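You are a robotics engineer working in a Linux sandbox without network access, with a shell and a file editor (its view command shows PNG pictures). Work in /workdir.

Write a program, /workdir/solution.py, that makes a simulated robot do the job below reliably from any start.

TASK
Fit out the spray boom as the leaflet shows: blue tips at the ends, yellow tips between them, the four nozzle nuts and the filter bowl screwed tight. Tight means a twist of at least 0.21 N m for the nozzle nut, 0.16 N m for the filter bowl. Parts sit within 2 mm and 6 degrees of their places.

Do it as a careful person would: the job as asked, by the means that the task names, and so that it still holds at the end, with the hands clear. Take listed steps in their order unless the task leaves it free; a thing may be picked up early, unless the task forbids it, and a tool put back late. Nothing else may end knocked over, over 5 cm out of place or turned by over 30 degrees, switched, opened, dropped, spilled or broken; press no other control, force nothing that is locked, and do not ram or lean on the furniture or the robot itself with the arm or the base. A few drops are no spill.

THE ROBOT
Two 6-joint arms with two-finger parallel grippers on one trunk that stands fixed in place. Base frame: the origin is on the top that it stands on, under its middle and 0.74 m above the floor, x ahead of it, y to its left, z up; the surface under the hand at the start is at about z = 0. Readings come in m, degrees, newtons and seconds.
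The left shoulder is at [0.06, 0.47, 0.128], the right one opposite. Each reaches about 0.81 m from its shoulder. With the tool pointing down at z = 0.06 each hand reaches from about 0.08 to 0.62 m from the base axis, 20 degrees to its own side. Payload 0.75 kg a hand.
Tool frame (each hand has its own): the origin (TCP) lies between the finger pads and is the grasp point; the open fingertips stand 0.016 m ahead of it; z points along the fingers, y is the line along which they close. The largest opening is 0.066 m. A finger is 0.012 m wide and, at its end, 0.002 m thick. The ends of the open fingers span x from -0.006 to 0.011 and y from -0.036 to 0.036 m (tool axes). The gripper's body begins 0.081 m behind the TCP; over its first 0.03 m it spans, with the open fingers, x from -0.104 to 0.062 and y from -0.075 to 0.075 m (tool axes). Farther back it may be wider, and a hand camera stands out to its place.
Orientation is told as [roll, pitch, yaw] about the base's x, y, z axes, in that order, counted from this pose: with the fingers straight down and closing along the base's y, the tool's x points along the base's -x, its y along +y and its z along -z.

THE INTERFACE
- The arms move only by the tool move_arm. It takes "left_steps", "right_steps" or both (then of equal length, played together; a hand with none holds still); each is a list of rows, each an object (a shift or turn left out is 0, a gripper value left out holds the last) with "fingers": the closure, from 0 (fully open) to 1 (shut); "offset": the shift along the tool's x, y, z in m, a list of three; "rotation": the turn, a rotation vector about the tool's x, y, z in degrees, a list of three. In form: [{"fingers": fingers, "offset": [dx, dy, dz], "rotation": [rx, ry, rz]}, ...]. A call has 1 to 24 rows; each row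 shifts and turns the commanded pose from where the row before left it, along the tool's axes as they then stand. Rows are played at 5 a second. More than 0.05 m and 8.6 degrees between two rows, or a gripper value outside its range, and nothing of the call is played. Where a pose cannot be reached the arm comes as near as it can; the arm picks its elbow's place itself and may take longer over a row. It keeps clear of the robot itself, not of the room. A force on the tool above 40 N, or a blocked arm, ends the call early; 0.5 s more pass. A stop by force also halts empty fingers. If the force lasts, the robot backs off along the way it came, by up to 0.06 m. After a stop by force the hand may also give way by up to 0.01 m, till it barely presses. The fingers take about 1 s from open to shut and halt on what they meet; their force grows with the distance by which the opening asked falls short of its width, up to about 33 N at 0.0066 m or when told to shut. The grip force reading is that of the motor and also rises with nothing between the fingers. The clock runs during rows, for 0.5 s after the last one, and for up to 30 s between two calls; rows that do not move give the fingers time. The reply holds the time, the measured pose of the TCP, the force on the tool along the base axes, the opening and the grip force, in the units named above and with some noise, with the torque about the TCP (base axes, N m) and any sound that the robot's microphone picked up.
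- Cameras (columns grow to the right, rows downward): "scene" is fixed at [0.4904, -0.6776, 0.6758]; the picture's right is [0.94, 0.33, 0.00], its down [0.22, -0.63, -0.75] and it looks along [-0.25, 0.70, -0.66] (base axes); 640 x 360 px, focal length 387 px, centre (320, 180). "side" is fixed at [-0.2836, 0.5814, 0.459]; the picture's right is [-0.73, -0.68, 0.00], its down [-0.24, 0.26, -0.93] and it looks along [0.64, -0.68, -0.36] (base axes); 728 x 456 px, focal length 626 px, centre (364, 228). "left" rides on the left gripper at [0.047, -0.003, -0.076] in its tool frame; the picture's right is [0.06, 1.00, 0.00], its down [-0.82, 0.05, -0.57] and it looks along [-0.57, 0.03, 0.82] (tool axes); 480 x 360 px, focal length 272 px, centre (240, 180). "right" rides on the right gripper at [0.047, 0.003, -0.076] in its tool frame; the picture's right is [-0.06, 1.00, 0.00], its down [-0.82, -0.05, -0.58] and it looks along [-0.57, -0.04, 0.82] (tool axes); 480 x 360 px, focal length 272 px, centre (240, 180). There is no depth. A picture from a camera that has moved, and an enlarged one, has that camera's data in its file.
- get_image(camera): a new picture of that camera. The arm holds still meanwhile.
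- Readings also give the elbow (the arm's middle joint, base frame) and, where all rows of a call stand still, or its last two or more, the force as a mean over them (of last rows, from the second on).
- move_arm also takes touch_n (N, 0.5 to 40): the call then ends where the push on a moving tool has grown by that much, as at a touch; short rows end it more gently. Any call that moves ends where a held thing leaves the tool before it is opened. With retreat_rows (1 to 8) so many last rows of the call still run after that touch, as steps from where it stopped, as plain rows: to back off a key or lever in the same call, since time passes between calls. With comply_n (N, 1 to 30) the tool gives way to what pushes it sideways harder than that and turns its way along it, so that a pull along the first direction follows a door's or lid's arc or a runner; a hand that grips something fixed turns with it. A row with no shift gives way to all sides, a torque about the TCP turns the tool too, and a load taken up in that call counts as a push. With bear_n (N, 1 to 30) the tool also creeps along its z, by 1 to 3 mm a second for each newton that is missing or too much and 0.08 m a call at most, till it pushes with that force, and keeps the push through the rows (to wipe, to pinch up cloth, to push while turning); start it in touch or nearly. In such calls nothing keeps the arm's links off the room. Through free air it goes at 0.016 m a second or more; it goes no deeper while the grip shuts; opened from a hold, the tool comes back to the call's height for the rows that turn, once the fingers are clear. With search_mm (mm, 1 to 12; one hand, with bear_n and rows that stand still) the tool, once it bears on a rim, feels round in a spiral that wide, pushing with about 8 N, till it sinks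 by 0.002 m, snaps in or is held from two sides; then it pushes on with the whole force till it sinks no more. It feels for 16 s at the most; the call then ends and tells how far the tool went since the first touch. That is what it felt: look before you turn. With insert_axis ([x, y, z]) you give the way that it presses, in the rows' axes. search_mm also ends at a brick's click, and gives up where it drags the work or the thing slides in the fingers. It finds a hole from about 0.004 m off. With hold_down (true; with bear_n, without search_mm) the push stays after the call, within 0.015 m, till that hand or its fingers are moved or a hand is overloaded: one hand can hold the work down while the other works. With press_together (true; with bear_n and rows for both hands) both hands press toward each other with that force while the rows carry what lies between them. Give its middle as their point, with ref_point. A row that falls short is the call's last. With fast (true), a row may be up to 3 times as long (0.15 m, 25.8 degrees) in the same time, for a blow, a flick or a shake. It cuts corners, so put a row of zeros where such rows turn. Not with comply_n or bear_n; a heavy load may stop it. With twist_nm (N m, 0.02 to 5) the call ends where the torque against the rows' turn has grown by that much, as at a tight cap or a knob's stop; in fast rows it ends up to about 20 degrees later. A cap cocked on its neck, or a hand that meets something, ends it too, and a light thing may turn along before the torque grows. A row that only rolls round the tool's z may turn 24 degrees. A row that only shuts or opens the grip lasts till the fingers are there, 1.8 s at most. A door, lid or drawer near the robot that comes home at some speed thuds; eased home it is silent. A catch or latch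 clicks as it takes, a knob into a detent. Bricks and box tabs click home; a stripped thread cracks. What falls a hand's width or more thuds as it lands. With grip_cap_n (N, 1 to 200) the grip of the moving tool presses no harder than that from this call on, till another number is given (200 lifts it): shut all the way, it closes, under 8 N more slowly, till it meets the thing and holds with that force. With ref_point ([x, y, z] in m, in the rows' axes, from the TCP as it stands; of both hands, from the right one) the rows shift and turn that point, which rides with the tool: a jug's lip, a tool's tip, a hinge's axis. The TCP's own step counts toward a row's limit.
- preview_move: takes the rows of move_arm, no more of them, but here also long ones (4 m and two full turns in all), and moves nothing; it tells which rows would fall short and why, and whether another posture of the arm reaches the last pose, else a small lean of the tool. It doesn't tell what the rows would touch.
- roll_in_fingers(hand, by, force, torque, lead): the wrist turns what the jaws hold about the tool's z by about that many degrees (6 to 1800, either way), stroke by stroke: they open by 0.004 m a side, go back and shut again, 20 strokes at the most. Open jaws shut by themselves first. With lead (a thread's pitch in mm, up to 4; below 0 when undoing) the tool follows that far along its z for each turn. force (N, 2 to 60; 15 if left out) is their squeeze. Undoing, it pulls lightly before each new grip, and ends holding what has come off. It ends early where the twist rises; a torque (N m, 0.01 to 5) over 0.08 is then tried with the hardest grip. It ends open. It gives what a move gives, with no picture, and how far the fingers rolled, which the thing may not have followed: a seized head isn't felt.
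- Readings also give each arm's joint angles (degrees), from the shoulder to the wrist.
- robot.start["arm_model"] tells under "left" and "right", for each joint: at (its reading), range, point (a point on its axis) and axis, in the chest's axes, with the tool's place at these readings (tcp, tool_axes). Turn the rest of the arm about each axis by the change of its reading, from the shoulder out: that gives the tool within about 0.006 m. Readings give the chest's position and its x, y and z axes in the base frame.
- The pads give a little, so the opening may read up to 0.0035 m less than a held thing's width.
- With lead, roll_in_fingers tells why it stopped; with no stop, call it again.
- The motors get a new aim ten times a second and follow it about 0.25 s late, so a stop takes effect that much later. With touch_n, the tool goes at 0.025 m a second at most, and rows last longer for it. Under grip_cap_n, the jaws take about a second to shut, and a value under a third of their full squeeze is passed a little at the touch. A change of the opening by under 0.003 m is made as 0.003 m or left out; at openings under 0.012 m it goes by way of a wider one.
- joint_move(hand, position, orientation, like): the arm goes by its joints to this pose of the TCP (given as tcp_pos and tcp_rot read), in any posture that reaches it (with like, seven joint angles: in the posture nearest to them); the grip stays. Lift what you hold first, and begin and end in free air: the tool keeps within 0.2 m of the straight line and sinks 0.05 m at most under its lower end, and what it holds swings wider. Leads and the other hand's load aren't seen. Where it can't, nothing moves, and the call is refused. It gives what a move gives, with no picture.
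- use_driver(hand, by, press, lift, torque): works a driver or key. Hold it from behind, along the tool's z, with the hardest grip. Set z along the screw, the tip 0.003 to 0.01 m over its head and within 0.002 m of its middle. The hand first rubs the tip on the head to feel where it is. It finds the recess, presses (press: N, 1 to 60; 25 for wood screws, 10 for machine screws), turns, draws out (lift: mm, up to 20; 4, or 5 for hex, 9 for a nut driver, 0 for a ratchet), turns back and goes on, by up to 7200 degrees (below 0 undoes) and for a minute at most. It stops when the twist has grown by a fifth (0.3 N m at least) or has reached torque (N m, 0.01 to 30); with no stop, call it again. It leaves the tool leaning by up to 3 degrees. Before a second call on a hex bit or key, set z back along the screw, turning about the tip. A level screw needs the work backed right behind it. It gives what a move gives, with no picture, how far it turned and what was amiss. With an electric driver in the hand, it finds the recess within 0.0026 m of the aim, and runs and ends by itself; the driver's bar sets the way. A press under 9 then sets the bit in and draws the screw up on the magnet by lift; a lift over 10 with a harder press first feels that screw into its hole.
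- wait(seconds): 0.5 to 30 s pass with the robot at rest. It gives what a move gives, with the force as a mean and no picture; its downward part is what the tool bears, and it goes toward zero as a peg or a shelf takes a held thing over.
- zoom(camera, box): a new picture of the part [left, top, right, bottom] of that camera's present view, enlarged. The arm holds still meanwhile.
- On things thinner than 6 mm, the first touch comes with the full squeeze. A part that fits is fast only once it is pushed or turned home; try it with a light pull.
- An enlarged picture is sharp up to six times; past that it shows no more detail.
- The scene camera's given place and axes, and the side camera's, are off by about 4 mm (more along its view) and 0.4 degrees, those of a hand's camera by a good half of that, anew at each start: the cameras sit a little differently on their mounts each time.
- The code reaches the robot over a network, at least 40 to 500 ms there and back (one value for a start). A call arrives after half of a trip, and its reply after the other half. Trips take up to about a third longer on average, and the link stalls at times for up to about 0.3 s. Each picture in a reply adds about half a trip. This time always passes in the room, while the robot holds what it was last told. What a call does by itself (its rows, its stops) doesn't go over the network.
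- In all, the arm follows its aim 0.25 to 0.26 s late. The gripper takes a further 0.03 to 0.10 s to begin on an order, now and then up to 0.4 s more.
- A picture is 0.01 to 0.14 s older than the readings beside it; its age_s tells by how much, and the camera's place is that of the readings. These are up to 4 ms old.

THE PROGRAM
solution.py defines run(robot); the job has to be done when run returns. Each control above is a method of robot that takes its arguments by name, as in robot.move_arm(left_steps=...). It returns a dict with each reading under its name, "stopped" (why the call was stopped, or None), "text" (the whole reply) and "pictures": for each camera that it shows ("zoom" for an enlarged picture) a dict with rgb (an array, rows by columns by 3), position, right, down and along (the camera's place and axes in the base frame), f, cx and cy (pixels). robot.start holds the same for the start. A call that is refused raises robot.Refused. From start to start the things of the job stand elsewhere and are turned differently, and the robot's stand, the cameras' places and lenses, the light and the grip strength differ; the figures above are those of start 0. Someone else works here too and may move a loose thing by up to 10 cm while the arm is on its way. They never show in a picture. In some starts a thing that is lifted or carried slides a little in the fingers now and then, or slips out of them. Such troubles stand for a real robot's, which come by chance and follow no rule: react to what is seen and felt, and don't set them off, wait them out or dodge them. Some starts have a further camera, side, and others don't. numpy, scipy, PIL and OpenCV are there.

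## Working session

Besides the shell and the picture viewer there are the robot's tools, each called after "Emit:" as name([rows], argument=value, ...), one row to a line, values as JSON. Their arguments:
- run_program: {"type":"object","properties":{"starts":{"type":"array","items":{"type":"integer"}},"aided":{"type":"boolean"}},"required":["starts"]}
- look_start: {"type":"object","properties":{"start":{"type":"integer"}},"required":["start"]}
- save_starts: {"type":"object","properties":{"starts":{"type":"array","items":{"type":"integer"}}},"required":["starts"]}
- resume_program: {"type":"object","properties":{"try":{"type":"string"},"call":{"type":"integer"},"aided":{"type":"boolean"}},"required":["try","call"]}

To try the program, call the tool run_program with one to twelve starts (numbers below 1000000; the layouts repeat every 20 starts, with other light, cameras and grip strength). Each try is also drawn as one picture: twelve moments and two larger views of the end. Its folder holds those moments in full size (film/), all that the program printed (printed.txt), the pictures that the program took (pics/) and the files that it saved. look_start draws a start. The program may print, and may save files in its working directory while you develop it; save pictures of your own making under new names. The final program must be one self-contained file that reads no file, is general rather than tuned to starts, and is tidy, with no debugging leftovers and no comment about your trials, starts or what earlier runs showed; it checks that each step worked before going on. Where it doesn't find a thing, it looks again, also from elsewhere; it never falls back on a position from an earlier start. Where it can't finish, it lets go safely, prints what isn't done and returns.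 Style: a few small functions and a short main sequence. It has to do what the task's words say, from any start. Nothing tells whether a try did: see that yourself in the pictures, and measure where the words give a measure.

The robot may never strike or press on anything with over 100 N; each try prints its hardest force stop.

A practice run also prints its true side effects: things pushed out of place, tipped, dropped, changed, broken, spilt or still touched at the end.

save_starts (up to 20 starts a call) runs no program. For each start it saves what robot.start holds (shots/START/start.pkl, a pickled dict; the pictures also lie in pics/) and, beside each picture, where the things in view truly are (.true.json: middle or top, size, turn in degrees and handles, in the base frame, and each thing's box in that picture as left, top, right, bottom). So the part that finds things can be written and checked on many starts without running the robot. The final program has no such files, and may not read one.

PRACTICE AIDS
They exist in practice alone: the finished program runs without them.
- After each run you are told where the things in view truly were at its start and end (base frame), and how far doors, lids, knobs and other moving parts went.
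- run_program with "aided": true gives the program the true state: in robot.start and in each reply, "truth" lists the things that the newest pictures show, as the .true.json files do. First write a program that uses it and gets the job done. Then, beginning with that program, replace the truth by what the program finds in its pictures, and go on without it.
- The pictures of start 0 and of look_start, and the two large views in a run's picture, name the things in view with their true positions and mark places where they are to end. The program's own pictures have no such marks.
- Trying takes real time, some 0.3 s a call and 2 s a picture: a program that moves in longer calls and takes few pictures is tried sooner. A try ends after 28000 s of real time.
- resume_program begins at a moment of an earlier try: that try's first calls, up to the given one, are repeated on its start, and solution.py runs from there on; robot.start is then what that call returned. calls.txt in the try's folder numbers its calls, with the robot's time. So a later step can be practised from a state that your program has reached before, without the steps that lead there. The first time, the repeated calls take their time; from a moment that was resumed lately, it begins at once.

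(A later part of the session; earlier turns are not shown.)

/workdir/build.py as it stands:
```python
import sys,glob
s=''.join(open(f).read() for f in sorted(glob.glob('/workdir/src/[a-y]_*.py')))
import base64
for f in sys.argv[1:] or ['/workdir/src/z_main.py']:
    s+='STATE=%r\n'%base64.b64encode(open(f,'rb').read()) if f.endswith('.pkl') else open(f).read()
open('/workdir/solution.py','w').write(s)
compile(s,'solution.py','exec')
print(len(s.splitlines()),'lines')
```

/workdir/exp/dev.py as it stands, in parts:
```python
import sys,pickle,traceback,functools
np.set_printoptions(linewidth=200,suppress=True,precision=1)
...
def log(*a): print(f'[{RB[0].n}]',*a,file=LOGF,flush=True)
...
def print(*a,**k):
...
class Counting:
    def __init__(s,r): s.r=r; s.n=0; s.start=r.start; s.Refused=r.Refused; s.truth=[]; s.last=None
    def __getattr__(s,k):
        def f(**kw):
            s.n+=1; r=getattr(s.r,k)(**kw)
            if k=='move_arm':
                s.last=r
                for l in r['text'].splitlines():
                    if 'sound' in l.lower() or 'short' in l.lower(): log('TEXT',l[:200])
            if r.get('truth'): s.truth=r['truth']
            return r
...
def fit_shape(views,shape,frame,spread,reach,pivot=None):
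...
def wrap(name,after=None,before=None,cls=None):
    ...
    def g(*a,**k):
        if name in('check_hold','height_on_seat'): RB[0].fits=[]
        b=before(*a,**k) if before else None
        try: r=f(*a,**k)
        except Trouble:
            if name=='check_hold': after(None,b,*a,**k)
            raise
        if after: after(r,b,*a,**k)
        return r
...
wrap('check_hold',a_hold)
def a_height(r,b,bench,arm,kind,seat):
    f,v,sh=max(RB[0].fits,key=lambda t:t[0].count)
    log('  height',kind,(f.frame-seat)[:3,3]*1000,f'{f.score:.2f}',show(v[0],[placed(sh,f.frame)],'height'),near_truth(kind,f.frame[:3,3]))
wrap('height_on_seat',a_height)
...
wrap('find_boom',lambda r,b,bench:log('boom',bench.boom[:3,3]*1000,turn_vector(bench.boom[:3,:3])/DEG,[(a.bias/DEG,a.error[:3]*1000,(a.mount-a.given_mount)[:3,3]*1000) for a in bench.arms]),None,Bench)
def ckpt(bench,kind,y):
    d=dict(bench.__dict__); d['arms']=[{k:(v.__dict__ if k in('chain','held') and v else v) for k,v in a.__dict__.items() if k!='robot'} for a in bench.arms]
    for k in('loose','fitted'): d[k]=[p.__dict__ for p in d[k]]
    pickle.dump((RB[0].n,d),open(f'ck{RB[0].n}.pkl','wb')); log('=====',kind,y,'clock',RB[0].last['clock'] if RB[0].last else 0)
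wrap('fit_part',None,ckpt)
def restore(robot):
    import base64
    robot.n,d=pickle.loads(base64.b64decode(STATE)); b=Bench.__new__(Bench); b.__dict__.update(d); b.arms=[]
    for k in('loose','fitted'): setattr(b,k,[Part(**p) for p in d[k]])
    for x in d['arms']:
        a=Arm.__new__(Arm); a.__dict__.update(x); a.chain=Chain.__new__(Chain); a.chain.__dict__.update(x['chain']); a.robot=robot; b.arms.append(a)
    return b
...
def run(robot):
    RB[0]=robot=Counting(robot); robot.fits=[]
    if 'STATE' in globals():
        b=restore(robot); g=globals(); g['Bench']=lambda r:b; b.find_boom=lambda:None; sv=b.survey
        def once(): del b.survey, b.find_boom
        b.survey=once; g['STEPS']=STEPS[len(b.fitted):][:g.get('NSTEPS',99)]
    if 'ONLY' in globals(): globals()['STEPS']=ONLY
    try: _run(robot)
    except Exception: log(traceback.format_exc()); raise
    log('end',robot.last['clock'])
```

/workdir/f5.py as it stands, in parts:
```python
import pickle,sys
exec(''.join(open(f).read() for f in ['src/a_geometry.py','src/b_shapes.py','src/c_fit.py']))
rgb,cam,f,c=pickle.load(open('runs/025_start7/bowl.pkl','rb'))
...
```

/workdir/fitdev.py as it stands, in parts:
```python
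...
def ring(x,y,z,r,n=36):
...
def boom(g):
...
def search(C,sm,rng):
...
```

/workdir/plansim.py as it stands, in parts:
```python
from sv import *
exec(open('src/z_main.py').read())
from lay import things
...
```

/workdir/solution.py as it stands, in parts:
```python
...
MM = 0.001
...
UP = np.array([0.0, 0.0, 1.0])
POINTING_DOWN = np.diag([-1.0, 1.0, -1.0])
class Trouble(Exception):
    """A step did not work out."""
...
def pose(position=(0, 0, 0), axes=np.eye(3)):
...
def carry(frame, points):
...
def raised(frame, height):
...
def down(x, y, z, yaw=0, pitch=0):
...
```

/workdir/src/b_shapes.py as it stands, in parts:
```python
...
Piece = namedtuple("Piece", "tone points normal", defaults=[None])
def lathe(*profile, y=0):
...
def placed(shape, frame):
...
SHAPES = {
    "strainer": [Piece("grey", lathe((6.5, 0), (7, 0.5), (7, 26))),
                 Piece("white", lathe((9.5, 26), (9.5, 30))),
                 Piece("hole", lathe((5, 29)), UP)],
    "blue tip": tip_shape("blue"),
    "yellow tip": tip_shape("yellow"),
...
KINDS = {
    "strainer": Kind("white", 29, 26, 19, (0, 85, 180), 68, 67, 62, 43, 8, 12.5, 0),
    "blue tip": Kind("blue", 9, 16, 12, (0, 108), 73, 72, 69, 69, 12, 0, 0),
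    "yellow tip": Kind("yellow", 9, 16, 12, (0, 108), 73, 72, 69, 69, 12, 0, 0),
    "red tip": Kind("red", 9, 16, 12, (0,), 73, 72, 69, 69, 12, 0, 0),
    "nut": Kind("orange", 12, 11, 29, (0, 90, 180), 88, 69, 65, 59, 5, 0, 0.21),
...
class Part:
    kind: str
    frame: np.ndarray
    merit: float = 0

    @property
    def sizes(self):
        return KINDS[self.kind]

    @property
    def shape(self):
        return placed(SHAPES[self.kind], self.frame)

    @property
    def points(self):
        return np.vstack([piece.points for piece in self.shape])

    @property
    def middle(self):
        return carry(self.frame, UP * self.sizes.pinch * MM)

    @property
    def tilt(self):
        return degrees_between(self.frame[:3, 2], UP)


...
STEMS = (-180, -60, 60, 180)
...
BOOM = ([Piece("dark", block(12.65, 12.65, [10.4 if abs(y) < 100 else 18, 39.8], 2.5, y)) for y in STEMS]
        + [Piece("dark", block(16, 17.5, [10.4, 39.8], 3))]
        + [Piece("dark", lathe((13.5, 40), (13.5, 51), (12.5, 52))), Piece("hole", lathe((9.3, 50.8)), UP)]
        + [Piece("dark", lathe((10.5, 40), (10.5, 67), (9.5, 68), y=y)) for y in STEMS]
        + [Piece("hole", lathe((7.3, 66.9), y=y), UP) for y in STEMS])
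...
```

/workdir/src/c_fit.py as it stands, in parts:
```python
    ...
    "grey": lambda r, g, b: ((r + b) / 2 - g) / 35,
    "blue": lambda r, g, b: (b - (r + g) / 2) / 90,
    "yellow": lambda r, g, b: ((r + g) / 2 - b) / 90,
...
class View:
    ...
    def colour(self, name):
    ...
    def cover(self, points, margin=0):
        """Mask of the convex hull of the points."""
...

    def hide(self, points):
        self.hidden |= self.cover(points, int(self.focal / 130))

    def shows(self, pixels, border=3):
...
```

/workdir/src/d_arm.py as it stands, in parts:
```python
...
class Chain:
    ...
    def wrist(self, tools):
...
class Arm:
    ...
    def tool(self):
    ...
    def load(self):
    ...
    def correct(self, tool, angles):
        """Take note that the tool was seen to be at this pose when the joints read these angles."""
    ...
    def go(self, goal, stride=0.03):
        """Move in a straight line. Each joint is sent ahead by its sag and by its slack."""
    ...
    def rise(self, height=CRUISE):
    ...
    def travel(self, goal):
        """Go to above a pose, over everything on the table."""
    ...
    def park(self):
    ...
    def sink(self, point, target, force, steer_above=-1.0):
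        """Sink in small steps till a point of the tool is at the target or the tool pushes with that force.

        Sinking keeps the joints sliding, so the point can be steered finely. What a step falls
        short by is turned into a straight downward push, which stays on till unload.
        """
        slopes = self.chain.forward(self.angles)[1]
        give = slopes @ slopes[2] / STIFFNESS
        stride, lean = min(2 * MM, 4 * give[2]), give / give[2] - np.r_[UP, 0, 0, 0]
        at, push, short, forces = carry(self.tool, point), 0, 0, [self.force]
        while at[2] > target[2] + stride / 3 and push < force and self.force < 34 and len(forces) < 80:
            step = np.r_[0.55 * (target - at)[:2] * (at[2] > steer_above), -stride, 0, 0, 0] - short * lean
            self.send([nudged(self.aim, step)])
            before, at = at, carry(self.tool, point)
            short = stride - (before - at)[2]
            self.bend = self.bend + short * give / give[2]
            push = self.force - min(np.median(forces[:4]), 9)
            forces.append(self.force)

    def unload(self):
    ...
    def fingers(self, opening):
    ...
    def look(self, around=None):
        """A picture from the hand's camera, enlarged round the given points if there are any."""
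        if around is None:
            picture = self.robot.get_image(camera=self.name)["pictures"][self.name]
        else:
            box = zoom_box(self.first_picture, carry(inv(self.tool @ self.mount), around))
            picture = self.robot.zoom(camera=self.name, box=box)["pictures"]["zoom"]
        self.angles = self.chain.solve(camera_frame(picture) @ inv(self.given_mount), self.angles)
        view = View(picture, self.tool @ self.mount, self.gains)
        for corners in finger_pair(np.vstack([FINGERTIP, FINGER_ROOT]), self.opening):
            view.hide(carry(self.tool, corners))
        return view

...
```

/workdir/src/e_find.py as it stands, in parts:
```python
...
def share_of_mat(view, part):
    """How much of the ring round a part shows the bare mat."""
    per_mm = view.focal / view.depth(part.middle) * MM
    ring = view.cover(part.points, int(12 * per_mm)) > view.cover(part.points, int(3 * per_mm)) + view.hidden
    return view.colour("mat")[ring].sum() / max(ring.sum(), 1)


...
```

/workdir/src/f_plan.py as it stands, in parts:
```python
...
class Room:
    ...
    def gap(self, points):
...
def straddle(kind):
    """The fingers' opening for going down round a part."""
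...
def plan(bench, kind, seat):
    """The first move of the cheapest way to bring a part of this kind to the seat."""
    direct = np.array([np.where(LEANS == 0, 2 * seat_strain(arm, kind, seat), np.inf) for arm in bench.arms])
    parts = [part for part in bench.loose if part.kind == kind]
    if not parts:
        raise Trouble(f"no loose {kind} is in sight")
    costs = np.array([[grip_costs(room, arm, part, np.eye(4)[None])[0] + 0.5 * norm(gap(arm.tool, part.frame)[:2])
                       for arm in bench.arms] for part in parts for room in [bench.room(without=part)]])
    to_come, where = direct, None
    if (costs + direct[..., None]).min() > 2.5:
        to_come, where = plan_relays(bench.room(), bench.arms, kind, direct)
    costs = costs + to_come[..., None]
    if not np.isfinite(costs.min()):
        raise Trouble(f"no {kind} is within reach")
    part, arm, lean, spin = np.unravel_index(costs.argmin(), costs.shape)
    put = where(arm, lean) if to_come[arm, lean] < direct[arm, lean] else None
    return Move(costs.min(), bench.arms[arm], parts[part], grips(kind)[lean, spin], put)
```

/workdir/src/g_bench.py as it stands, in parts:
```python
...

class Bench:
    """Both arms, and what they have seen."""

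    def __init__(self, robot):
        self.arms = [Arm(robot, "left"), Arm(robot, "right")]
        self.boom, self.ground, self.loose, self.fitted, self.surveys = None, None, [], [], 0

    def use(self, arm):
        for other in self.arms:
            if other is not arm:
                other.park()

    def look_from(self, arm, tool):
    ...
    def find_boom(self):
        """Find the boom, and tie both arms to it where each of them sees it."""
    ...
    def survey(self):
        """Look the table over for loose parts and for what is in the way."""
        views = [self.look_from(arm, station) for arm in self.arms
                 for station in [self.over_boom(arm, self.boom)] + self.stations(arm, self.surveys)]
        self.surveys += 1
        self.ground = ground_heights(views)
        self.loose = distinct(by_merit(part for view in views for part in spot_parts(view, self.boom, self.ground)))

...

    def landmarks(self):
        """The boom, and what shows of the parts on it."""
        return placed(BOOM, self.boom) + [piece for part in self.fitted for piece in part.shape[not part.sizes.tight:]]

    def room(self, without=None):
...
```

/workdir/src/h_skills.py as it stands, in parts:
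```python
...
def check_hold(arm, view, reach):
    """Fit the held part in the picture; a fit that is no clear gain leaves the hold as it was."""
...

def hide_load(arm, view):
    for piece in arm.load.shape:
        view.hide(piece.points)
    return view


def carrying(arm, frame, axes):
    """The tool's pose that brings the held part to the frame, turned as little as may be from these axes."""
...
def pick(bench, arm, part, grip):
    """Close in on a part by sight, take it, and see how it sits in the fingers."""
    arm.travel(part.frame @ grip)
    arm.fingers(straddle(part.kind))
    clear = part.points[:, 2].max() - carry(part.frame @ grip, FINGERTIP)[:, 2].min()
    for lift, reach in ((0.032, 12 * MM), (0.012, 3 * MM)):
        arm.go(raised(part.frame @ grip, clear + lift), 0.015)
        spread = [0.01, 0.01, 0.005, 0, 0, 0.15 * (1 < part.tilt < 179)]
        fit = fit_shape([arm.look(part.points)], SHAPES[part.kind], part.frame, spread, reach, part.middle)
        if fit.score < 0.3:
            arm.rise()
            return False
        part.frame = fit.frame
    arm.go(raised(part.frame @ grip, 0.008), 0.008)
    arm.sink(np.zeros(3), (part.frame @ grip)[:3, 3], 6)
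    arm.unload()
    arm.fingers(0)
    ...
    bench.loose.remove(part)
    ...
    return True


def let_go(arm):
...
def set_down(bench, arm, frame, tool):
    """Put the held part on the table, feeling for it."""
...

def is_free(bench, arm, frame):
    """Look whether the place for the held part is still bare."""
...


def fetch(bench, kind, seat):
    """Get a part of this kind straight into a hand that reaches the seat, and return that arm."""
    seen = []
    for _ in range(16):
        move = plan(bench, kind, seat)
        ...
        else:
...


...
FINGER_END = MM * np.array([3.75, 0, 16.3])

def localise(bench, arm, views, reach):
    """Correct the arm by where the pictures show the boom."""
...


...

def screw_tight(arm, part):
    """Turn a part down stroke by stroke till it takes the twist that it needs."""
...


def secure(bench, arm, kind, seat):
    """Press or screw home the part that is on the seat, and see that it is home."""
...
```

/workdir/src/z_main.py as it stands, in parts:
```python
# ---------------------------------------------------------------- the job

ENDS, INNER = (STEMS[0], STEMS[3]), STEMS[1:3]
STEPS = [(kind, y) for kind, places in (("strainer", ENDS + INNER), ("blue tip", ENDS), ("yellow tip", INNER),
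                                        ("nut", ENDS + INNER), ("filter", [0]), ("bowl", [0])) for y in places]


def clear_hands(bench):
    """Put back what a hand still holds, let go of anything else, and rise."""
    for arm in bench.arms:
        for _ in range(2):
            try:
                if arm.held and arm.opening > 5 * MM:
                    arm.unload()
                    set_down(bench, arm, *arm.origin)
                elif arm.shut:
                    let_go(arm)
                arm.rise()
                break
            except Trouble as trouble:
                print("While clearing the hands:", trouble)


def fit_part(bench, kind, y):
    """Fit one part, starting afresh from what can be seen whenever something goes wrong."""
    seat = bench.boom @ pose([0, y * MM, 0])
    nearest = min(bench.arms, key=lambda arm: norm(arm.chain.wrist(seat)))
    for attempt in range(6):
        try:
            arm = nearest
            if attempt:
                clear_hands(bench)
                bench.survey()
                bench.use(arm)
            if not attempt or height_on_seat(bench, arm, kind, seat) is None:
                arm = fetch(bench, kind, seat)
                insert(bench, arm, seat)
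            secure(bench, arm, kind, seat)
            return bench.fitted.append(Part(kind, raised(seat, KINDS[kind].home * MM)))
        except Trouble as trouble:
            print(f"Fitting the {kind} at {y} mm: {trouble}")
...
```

View /workdir/v/a.png

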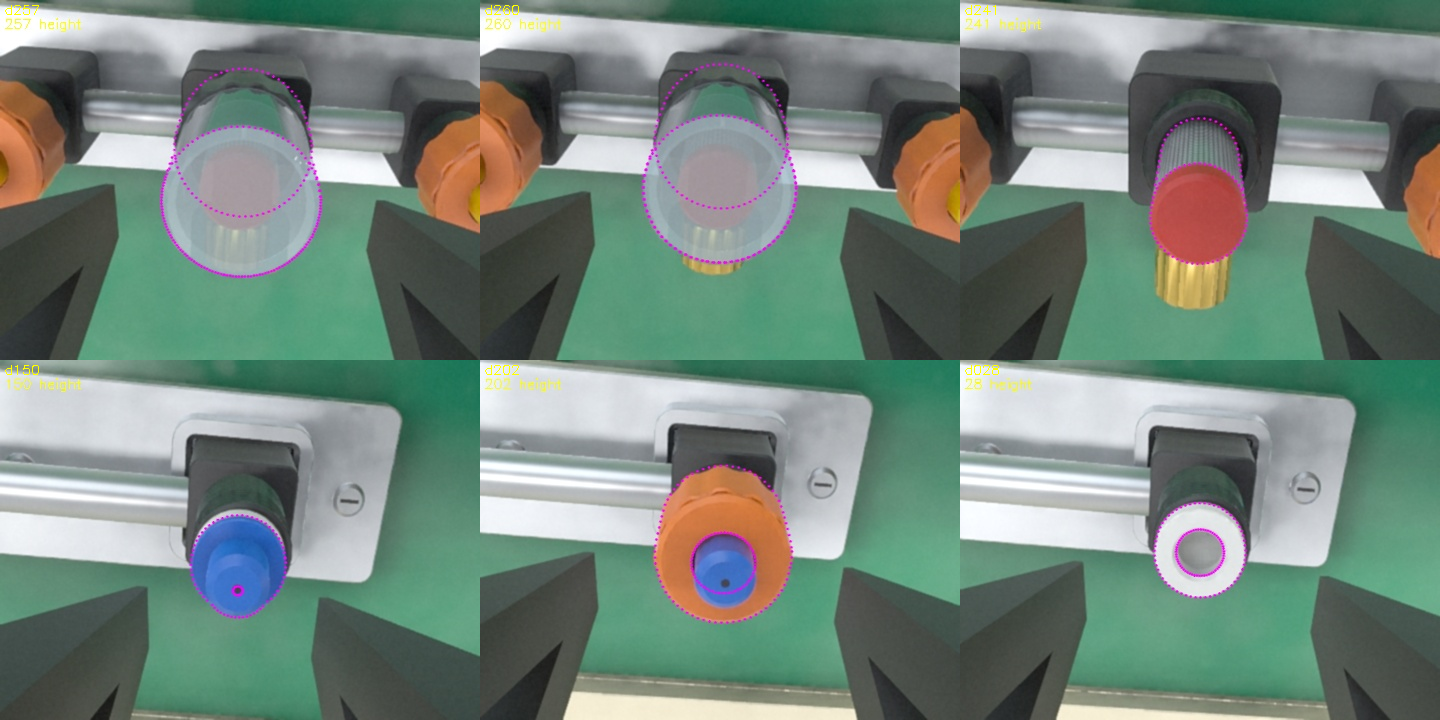

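```bash
cd /workdir; cp -r src old/src2; python3 - <<'E'
import re
def sub(f,a,b,n=1):
    s=open(f).read(); assert s.count(a)>=1,(f,a); s=s.replace(a,b) if n==0 else s.replace(a,b,n); open(f,'w').write(s)
# shapes
sub('src/b_shapes.py','Piece("grey", lathe((6.5, 0), (7, 0.5), (7, 26)))','Piece("pale", lathe((6.5, 0), (7, 0.5), (7, 26)))')
sub('src/b_shapes.py','(0, 85, 180), 68, 67, 62, 43, 8,','(0, 85, 180), 68, 67, 60, 43, 8,')
# fit
sub('src/c_fit.py','''    "blue": lambda r, g, b: (b - (r + g) / 2) / 90,''','''    "pale": lambda r, g, b: np.minimum(((r + b) / 2 - g) / 35, r / 140 - 1),
    "blue": lambda r, g, b: (b - (r + g) / 2) / 90,''')
sub('src/c_fit.py','''    def hide(self, points):
        self.hidden |= self.cover(points, int(self.focal / 130))
''','''    def hiding(self, points):
        view = copy(self)
        view.hidden = self.hidden | self.cover(points, int(self.focal / 130))
        return view

    def share(self, colour, mask):
        """How much of what is in sight within the mask has this colour."""
        return self.colour(colour)[mask > 0].sum() / max((mask > self.hidden).sum(), 1)
''')
sub('src/d_arm.py','            view.hide(carry(self.tool, corners))','            view = view.hiding(carry(self.tool, corners))')
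sub('src/d_arm.py','and self.force < 34 and','and self.force < 31 and')
sub('src/e_find.py','''    ring = view.cover(part.points, int(12 * per_mm)) > view.cover(part.points, int(3 * per_mm)) + view.hidden
    return view.colour("mat")[ring].sum() / max(ring.sum(), 1)
''','''    return view.share("mat", view.cover(part.points, int(12 * per_mm)) > view.cover(part.points, int(3 * per_mm)))
''')
sub('src/f_plan.py','''    costs = costs + to_come[..., None]
''','''    doubt = np.array([15 * max(0.8 - part.merit, 0) for part in parts])
    costs = costs + to_come[..., None] + doubt[:, None, None, None]
''')
sub('src/b_shapes.py','    merit: float = 0\n','    merit: float = 1\n')
# bench
sub('src/g_bench.py','''

class Bench:
    """Both arms, and what they have seen."""
''','''
TRIED, PUT_ON, SECURED = range(3)


class Bench:
    """Both arms, what they have seen, and the stage of each part by its kind and place on the boom."""
''')
sub('src/g_bench.py','''self.boom, self.ground, self.loose, self.fitted, self.surveys = None, None, [], [], 0

    def use(self, arm):
        for other in self.arms:
            if other is not arm:
                other.park()
''','''self.boom, self.ground, self.loose, self.stages, self.surveys = None, None, [], {}, 0

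    def seat(self, y, height=0):
        return self.boom @ pose([0, y * MM, height * MM])

    def nearest_arm(self, y):
        return min(self.arms, key=lambda arm: norm(arm.chain.wrist(self.seat(y))))

    def use(self, arm):
        for other in self.arms:
            if other is not arm:
                other.park()
''')
sub('src/g_bench.py','''        views = [self.look_from(arm, station) for arm in self.arms
''','''        if self.boom is None:
            self.find_boom()
        views = [self.look_from(arm, station) for arm in self.arms
''')
sub('src/g_bench.py','''    def landmarks(self):
        """The boom, and what shows of the parts on it."""
        return placed(BOOM, self.boom) + [piece for part in self.fitted for piece in part.shape[not part.sizes.tight:]]
''','''    def fitted(self):
        """The parts on the boom, by kind and place."""
        return {(kind, y): Part(kind, self.seat(y, KINDS[kind].home if stage == SECURED else KINDS[kind].enters))
                for (kind, y), stage in self.stages.items() if stage != TRIED}

    def landmarks(self):
        """The boom, and what shows of the parts on it."""
        parts = self.fitted().values()
        return placed(BOOM, self.boom) + [piece for part in parts for piece in part.shape[not part.sizes.tight:]]
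''')
s=open('src/h_skills.py').read()
s=s.replace('''def hide_load(arm, view):
    for piece in arm.load.shape:
        view.hide(piece.points)
    return view


''','')
s=s[:s.index('def is_free')]+s[s.index('def fetch'):]
s=s.replace('''    seen = []
    for _ in range(16):''','''    seen, arm = [], None
    for _ in range(16):''')
s=s[:s.index('def localise')]+'''def localise(bench, arm, views, screen, reach):
    """Correct the arm and the views by where these show the boom, leaving out what is behind the screen."""
    fit = fit_shape([view.hiding(screen) for view in views], bench.landmarks(), np.eye(4),
                    [reach] * 3 + [3 * reach] * 3, reach, arm.tool[:3, 3])
    if fit.score < 0.3:
        raise Trouble("the boom is not where it was")
    arm.correct(inv(fit.frame) @ arm.tool, arm.angles)
    for view in views:
        view.camera = inv(fit.frame) @ view.camera


def look_closely(bench, arm, y, points):
    return arm.look(np.vstack([points, carry(bench.seat(y), lathe((14, 40), (14, 75)))]))


def load_offset(bench, arm, y):
    """Look how far the held part's foot is beside the seat's axis."""
    views = [arm.look(), look_closely(bench, arm, y, arm.load.points)]
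    check_hold(arm, views[1], 4 * MM)
    localise(bench, arm, views, arm.load.points, 2.5 * MM)
    return norm(gap(arm.load.frame, bench.seat(y))[:2])


def check_tip(bench, view, y):
    """A tip lies loose till its nut is on, so see that it is still there."""
    for (kind, place), part in bench.fitted().items():
        if "tip" in kind and place == y and view.share(part.sizes.colour, view.cover(part.points)) < 0.15:
            bench.stages[kind, y] = TRIED
            raise Trouble(f"the {kind} has left its place")


def insert(bench, arm, y):
    """Steer the held part into its seat, and let go of it there."""
    kind, sizes = arm.held.kind, arm.held.sizes
    arm.travel(carrying(arm, bench.seat(y, sizes.meets), POINTING_DOWN))
    for _ in range(4):
        arm.go(carrying(arm, bench.seat(y, sizes.meets + 28), POINTING_DOWN), 0.01)
        view = arm.look()
        localise(bench, arm, [view], arm.load.points, 7 * MM)
        check_tip(bench, view.hiding(arm.load.points), y)
        arm.go(carrying(arm, bench.seat(y, sizes.meets + 16), POINTING_DOWN), 0.01)
        arm.sink(arm.held.frame[:3, 3], bench.seat(y, sizes.meets + 9)[:3, 3], 6)
        if load_offset(bench, arm, y) < 3 * MM and arm.load.tilt < 3:
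            arm.sink(arm.held.frame[:3, 3], bench.seat(y, sizes.enters - 4)[:3, 3], sizes.push, sizes.guided * MM)
            deep = arm.load.frame[2, 3] < (sizes.enters + 2) * MM
            if deep or load_offset(bench, arm, y) < 1.6 * MM and arm.load.frame[2, 3] < (sizes.guided + 2) * MM:
                return let_go(arm)
        arm.unload()
    raise Trouble(f"the {kind} does not go into its place")


def part_on_seat(bench, arm, kind, y):
    """Look for a part of this kind on its seat. None if there is none."""
    sizes = KINDS[kind]
    tries = [Part(kind, bench.seat(y, height)) for height in range(sizes.home, sizes.guided + 1, 3)]
    screen = np.vstack([tries[0].points, tries[-1].points])
    hover = down(*bench.seat(y)[:2, 3], screen[:, 2].max() + 0.026)
    bench.use(arm)
    if norm(gap(arm.tool, hover)[:2]) > 0.01:
        arm.travel(hover)
        arm.fingers(straddle(kind))
    arm.go(hover, 0.01)
    wide = arm.look()
    localise(bench, arm, [wide], screen, 7 * MM)
    near = look_closely(bench, arm, y, screen)
    localise(bench, arm, [wide, near], screen, 2.5 * MM)
    fit = max((fit_shape([near], SHAPES[kind][not sizes.tight:], part.frame, [MM, MM, 3 * MM, 0, 0, 0], 2.5 * MM)
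               for part in tries), key=lambda fit: fit.count)
    part = Part(kind, fit.frame)
    crown = part.points[part.points[:, 2] > part.top - 5 * MM]
    return part if fit.score > 0.3 and near.share(sizes.colour, near.cover(crown)) > 0.2 else None


def press_home(arm, part):
    """Press a part down with the fingertips, till it takes a firm push."""
    top = np.r_[part.frame[:2, 3], part.top]
    arm.fingers(part.sizes.press * MM)
    arm.go(down(*top + 0.008 * UP) @ pose(-FINGER_END), 0.008)
    arm.sink(FINGER_END, top + ((part.sizes.home - 8) * MM - part.frame[2, 3]) * UP, 25, top[2] + MM)
    arm.unload()
    arm.go(raised(arm.tool, 0.015), 0.008)
    arm.fingers(straddle(part.kind))


'''+s[s.index('def screw_tight'):s.index('def secure')]+'''def put_on(bench, kind, y):
    """Bring a part to its seat, unless an earlier attempt has left it there."""
    if (kind, y) not in bench.stages or not part_on_seat(bench, bench.nearest_arm(y), kind, y):
        bench.stages[kind, y] = TRIED
        insert(bench, fetch(bench, kind, bench.seat(y)), y)


def secure(bench, kind, y):
    """Press or screw home the part that is on the seat, and see that it is home."""
    sizes, arm = KINDS[kind], bench.nearest_arm(y)
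    for attempt in range(3):
        part = part_on_seat(bench, arm, kind, y)
        if not part:
            bench.stages[kind, y] = TRIED
            raise Trouble(f"the {kind} is not on its place")
        if (attempt or sizes.enters == sizes.home) and part.frame[2, 3] < (sizes.home + 3.5) * MM:
            return
        (screw_tight if sizes.tight else press_home)(arm, part)
    raise Trouble(f"the {kind} does not go home")


'''
s=s.replace('clear = part.points[:, 2].max() - ','clear = part.top - ')
open('src/h_skills.py','w').write(s)
sub('src/b_shapes.py','''    @property
    def tilt(self):''','''    @property
    def top(self):
        return self.points[:, 2].max()

    @property
    def tilt(self):''')
open('src/z_main.py','w').write('''# ---------------------------------------------------------------- the job

ENDS, INNER = (STEMS[0], STEMS[3]), STEMS[1:3]


def one_by_one(kind, places):
    return [(stage, kind, y) for y in places for stage in (PUT_ON, SECURED)]


# All nuts are put on before any is turned, so that no tip lies loose while the boom is worked on.
STEPS = (one_by_one("strainer", ENDS + INNER) + one_by_one("blue tip", ENDS) + one_by_one("yellow tip", INNER)
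         + [(PUT_ON, "nut", y) for y in ENDS + INNER] + [(SECURED, "nut", y) for y in STEMS]
         + one_by_one("filter", [0]) + one_by_one("bowl", [0]))


def open_steps(bench):
    return [(stage, kind, y) for stage, kind, y in STEPS if bench.stages.get((kind, y), TRIED) < stage]


def take_step(bench, stage, kind, y):
    (put_on if stage == PUT_ON else secure)(bench, kind, y)
    bench.stages[kind, y] = stage


def clear_hands(bench):
    """Put back what a hand still holds, let go of anything else, and rise."""
    for arm in bench.arms:
        for _ in range(3):
            try:
                if arm.held and arm.opening > 5 * MM:
                    arm.unload()
                    set_down(bench, arm, *arm.origin)
                elif arm.shut:
                    let_go(arm)
                arm.rise()
                break
            except Trouble as trouble:
                print("While clearing the hands:", trouble)


def run(robot):
    bench = Bench(robot)
    for _ in range(12):
        try:
            bench.survey()
            for step in open_steps(bench):
                take_step(bench, *step)
            bench.use(None)
            break
        except Trouble as trouble:
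            print("Setback:", trouble)
            clear_hands(bench)
    undone = [f"{kind} at {y} mm along the boom" for stage, kind, y in open_steps(bench) if stage == SECURED]
    print("Not done: " + ", ".join(undone) if undone else "The boom is fitted out.")
''')
# dev hooks
d=open('exp/dev.py').read()
d=d.replace("'height_on_seat'","'part_on_seat'")
d=d.replace('''def a_height(r,b,bench,arm,kind,seat):
    f,v,sh=max(RB[0].fits,key=lambda t:t[0].count)
    log('  height',kind,(f.frame-seat)[:3,3]*1000,f'{f.score:.2f}',''','''def a_height(r,b,bench,arm,kind,y):
    f,v,sh=max(RB[0].fits,key=lambda t:t[0].count); seat=bench.seat(y)
    log('  height',kind,(f.frame-seat)[:3,3]*1000,f'{f.score:.2f} share {RB[0].share:.2f}',bool(r),''')
d=d.replace("wrap('fit_part',None,ckpt)","""wrap('take_step',None,ckpt)
wrap('share',lambda r,b,*a:setattr(RB[0],'share',r),None,View)
wrap('check_tip',lambda r,b,bench,view,y:any('tip' in k and p==y for k,p in bench.fitted()) and log(f'   tipshare {RB[0].share:.2f}'))
wrap('load_offset',lambda r,b,bench,arm,y:log('   offset',(arm.load.frame-bench.seat(y))[:3,3]*1000,f'tilt {arm.load.tilt:.1f}'))""")
d=d.replace("def ckpt(bench,kind,y):","def ckpt(bench,stage,kind,y):").replace("for k in('loose','fitted'): d[k]","for k in('loose',): d[k]").replace("for k in('loose','fitted'): setattr","for k in('loose',): setattr").replace("log('=====',kind,y,","log('=====',('','put','secure')[stage],kind,y,")
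d=d.replace("""g['Bench']=lambda r:b; b.find_boom=lambda:None; sv=b.survey
        def once(): del b.survey, b.find_boom
        b.survey=once; g['STEPS']=STEPS[len(b.fitted):][:g.get('NSTEPS',99)]""","""g['Bench']=lambda r:b
        def once(): del b.survey
        b.survey=once; g['STEPS']=open_steps(b)[:g.get('NSTEPS',99)]""")
d=d.replace("""                    if 'sound' in l.lower() or 'short' in l.lower(): log('TEXT',l[:200])""","""                    key=re.sub(r'[-+0-9.]+','',l)[:28]
                    if key not in s.keys or re.search('sound|short|thud|click|hear|crack',l.lower()): s.keys.add(key); log('TEXT',l[:200])""")
d=d.replace("s.truth=[]; s.last=None","s.truth=[]; s.last=None; s.keys=set()").replace("import sys,pickle","import re,sys,pickle")
open('exp/dev.py','w').write(d)
E
python3 build.py src/z_main.py exp/dev.py && python3 -m pyflakes solution.py 2>/dev/null | head; cat sp.py | head -40; cat plansim.py | head -50
```

```text
1337 lines
from sv import *
from multiprocessing import Pool
def one(n):
    views,st=register(n); T=[t for t in st['truth'] if t['name'] in KN]
    m,out,_=pickle.load(open(glob.glob(f'runs/0*_start{n}/survey.pkl')[-1],'rb'))
    for o in out:
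        for t in o['truth']:
            if t['name'] in KN and not any(norm(np.array(t['centre'])-u['centre'])<.005 for u in T): T.append(t)
    res=[]; t0=time.time(); G=ground_heights(views)
    for i,v in enumerate(views):
        for p in spot_parts(v,trueboom(n),G):
            c=p.points.mean(0); t=min(T,key=lambda t:norm(c[:2]-t['centre'][:2])); d=norm(c[:2]-t['centre'][:2])
            ok=d<.027 and KN[t['name']]==p.kind
            res.append(dict(n=n,i=i,p=p,ok=ok,d=d,t=t,mat=share_of_mat(v,p),px=v.project(p.middle)))
    return n,res,T,time.time()-t0
if __name__=='__main__':
    R=Pool(2).map(one,eval(sys.argv[1])); pickle.dump(R,open('v/sp.pkl','wb'))
    for k in KINDS:
        tr=[r for _,res,_,_ in R for r in res if r['p'].kind==k and r['ok']]; fa=[r for _,res,_,_ in R for r in res if r['p'].kind==k and not r['ok']]
        best=[max([r['p'].merit for r in res if r['ok'] and r['t'] is t],default=0) for _,res,T,_ in R for t in T if KN[t['name']]==k]
        print(k,'true',len(tr),np.percentile([r['p'].merit for r in tr],[0,5,25,50]),'best per part',np.sort(best)[:4],'err',np.percentile([r['d']*1000 for r in tr],[50,95,100]),'wrong tilt',sum(abs(r['p'].tilt-r['t']['tilt'])>30 for r in tr))
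        print('    false',len(fa),[(round(float(r['p'].merit),2),round(float(r['mat']),1)) for r in sorted(fa,key=lambda r:-r['p'].merit)[:10]])
    print([round(r[3]) for r in R])
    for n,res,T,_ in R:
        for t in T:
            b=max([r['p'].merit for r in res if r['ok'] and r['t'] is t],default=0)
            if b<.5: print(n,t['name'],t['centre'],t['tilt'],round(b,2))
from sv import *
exec(open('src/z_main.py').read())
from lay import things
from multiprocessing import Pool
class Rob: pass
def one(n):
    views,st=register(100+n); s0=pickle.load(open(f'shots/{n}/start.pkl','rb')); r=Rob(); r.start=s0
    b=Bench(r); b.boom=pose([-.002,0,0])@trueboom(n); b.ground=ground_heights(views)
    m,out,_=pickle.load(open(glob.glob(f'runs/0*_start{100+n}/survey.pkl')[-1],'rb')); T=[]
    for t in st['truth']+[t for o in out for t in o['truth']]:
        if t['name'] in KN and not any(norm(np.array(t['centre'])-u['centre'])<.005 for u in T): T.append(t)
    for t in T:
        k=KN[t['name']]; p=Part(k,resting(k,92 if t['tilt']>45 else 0,t['yaw'] if t['tilt']>45 else 0)); c=(p.points.min(0)+p.points.max(0))/2
        p.frame=pose([t['centre'][0]-c[0],t['centre'][1]-c[1],max(0,t['foot_top_z'][0])])@p.frame; b.loose.append(p)
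    o=f'{n}:'; t0=time.time()
    for kind,y in STEPS:
        seat=b.boom@pose([0,y*MM,0])
        for i in range(5):
            try: mv=plan(b,kind,seat)
            except Trouble as e: o+=f' !!{e}'; break
            T=mv.part.frame@mv.grip; yp=lambda T:'%.0f/%.0f'%tuple(Rotation.from_matrix(T[:3,:3]@POINTING_DOWN).as_euler('ZYX',degrees=True)[:2])
            c=b.room(mv.part).clutter(T,straddle(kind)); b.loose.remove(mv.part)
            if mv.put or mv.cost>1.5 or c>.3: o+=f" {kind[:3]}{mv.arm.name[0].upper()}({T[0,3]:.2f},{T[1,3]:.2f} {yp(T)} c{c:.1f}"+(f">{mv.put[0][0,3]:.2f},{mv.put[0][1,3]:.2f} {yp(mv.put[1])} c{b.room().clutter(mv.put[1],straddle(kind)):.1f}" if mv.put else '')+')'
            if not mv.put: break
            b.loose.append(Part(kind,mv.put[0]))
        b.fitted.append(Part(kind,raised(seat,KINDS[kind].home*MM)))
    return o+f' [{time.time()-t0:.0f}s]'
if __name__=='__main__':
    for o in Pool(2).map(one,eval(sys.argv[1])): print(o)
```

```bash
cd /workdir; cat sv.py | head -30; grep -n "\.hide(" *.py | head; sed -i 's/v\.hide(\(.*\))$/v=v.hiding(\1)/; s/view\.hide(\(.*\))$/view=view.hiding(\1)/' sv.py; timeout 500 python3 sp.py "range(100,120,2)" 2>&1 | cut -c1-220
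```

```text
from dbg import *
def load(n,folder='026'):
    m,out,st=pickle.load(open(glob.glob(f'runs/0*_start{n}/survey.pkl')[-1],'rb'))
    views=[]
    for o in out:
        _,mount,given=m[o['hand']]; tool=camera_frame(o['pic'])@inv(given)
        g=white_balance([p for p in out if p['hand']==o['hand']][2]['pic'])
        v=View(o['pic'],tool@mount,g); v.tool=tool; v.mount=mount; v.hand=o['hand']
        for c in finger_pair(np.vstack([FINGERTIP,FINGER_ROOT]),o['opening']): v.hide(carry(tool,c))
        views.append(v)
    return views,st
def register(n):
    import os
    views,st=load(n); fn=f'v/reg{n}.pkl'
    if not os.path.exists(fn):
        shape=placed(PLATE+BOOM,pose([-.002,0,0])@trueboom(n)); errs=[]
        for v in (views[1],views[5]):
            best=None
            for b in [np.r_[0,0,0,np.array([x,y,z])*DEG] for x in(-3,0,3) for y in(-3,0,3) for z in (-3,3)]:
                f=fit_shape([v],shape,nudged(np.eye(4),b,v.tool[:3,3]),[.004]*3+[.05]*3,.012,v.tool[:3,3])
                if best is None or f.count>best.count: best=f
            errs.append(gap(v.tool,inv(best.frame)@v.tool))
        pickle.dump(errs,open(fn,'wb'))
    errs=pickle.load(open(fn,'rb'))
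    for v in views: v.camera=nudged(v.tool,errs[v.hand=='right'])@v.mount
    return views,st
if __name__=='__main__':
    ims=[]
    for n in range(100,110):
        views,st=load(n)
sv.py:9:        for c in finger_pair(np.vstack([FINGERTIP,FINGER_ROOT]),o['opening']): v.hide(carry(tool,c))
strainer true 89 [0.52 0.72 0.82 0.86] best per part [0.75 0.78 0.8  0.84] err [ 3.   12.79 20.76] wrong tilt 0
    false 0 []
blue tip true 56 [0.6  0.6  0.76 0.79] best per part [0.68 0.76 0.78 0.79] err [ 4.93 10.73 12.45] wrong tilt 0
    false 0 []
yellow tip true 54 [0.44 0.51 0.75 0.82] best per part [0.44 0.52 0.74 0.75] err [ 4.87 10.46 11.72] wrong tilt 0
    false 0 []
red tip true 45 [0.44 0.48 0.68 0.77] best per part [0.   0.47 0.54 0.55] err [ 5.7  10.72 11.84] wrong tilt 0
    false 6 [(0.46, 1.0), (0.46, 1.0), (0.46, 0.9), (0.45, 0.9), (0.43, 0.9), (0.43, 1.0)]
nut true 101 [0.75 0.79 0.83 0.91] best per part [0.79 0.8  0.86 0.87] err [ 3.73 10.03 16.27] wrong tilt 0
    false 0 []
filter true 20 [0.47 0.47 0.51 0.61] best per part [0.47 0.5  0.51 0.62] err [ 1.52  6.1  10.02] wrong tilt 0
    false 0 []
bowl true 18 [0.48 0.57 0.71 0.75] best per part [0.71 0.73 0.75 0.75] err [ 2.65 11.47 13.86] wrong tilt 1
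    false 0 []
[11, 10, 14, 14, 11, 11, 11, 9, 11, 9]
100 red spray tip [0.366, -0.355, 0.016] 0 0.47
102 yellow spray tip [0.192, -0.226, 0.016] 0 0.44
114 line filter [0.212, -0.023, 0.021] 0 0.47
116 line filter [0.236, 0.048, 0.021] 0 0.5
118 red spray tip [0.203, -0.266, 0.016] 0 0
```

```bash
cd /workdir; python3 build.py src/z_main.py exp/dev.py
```

```text
1337 lines
```

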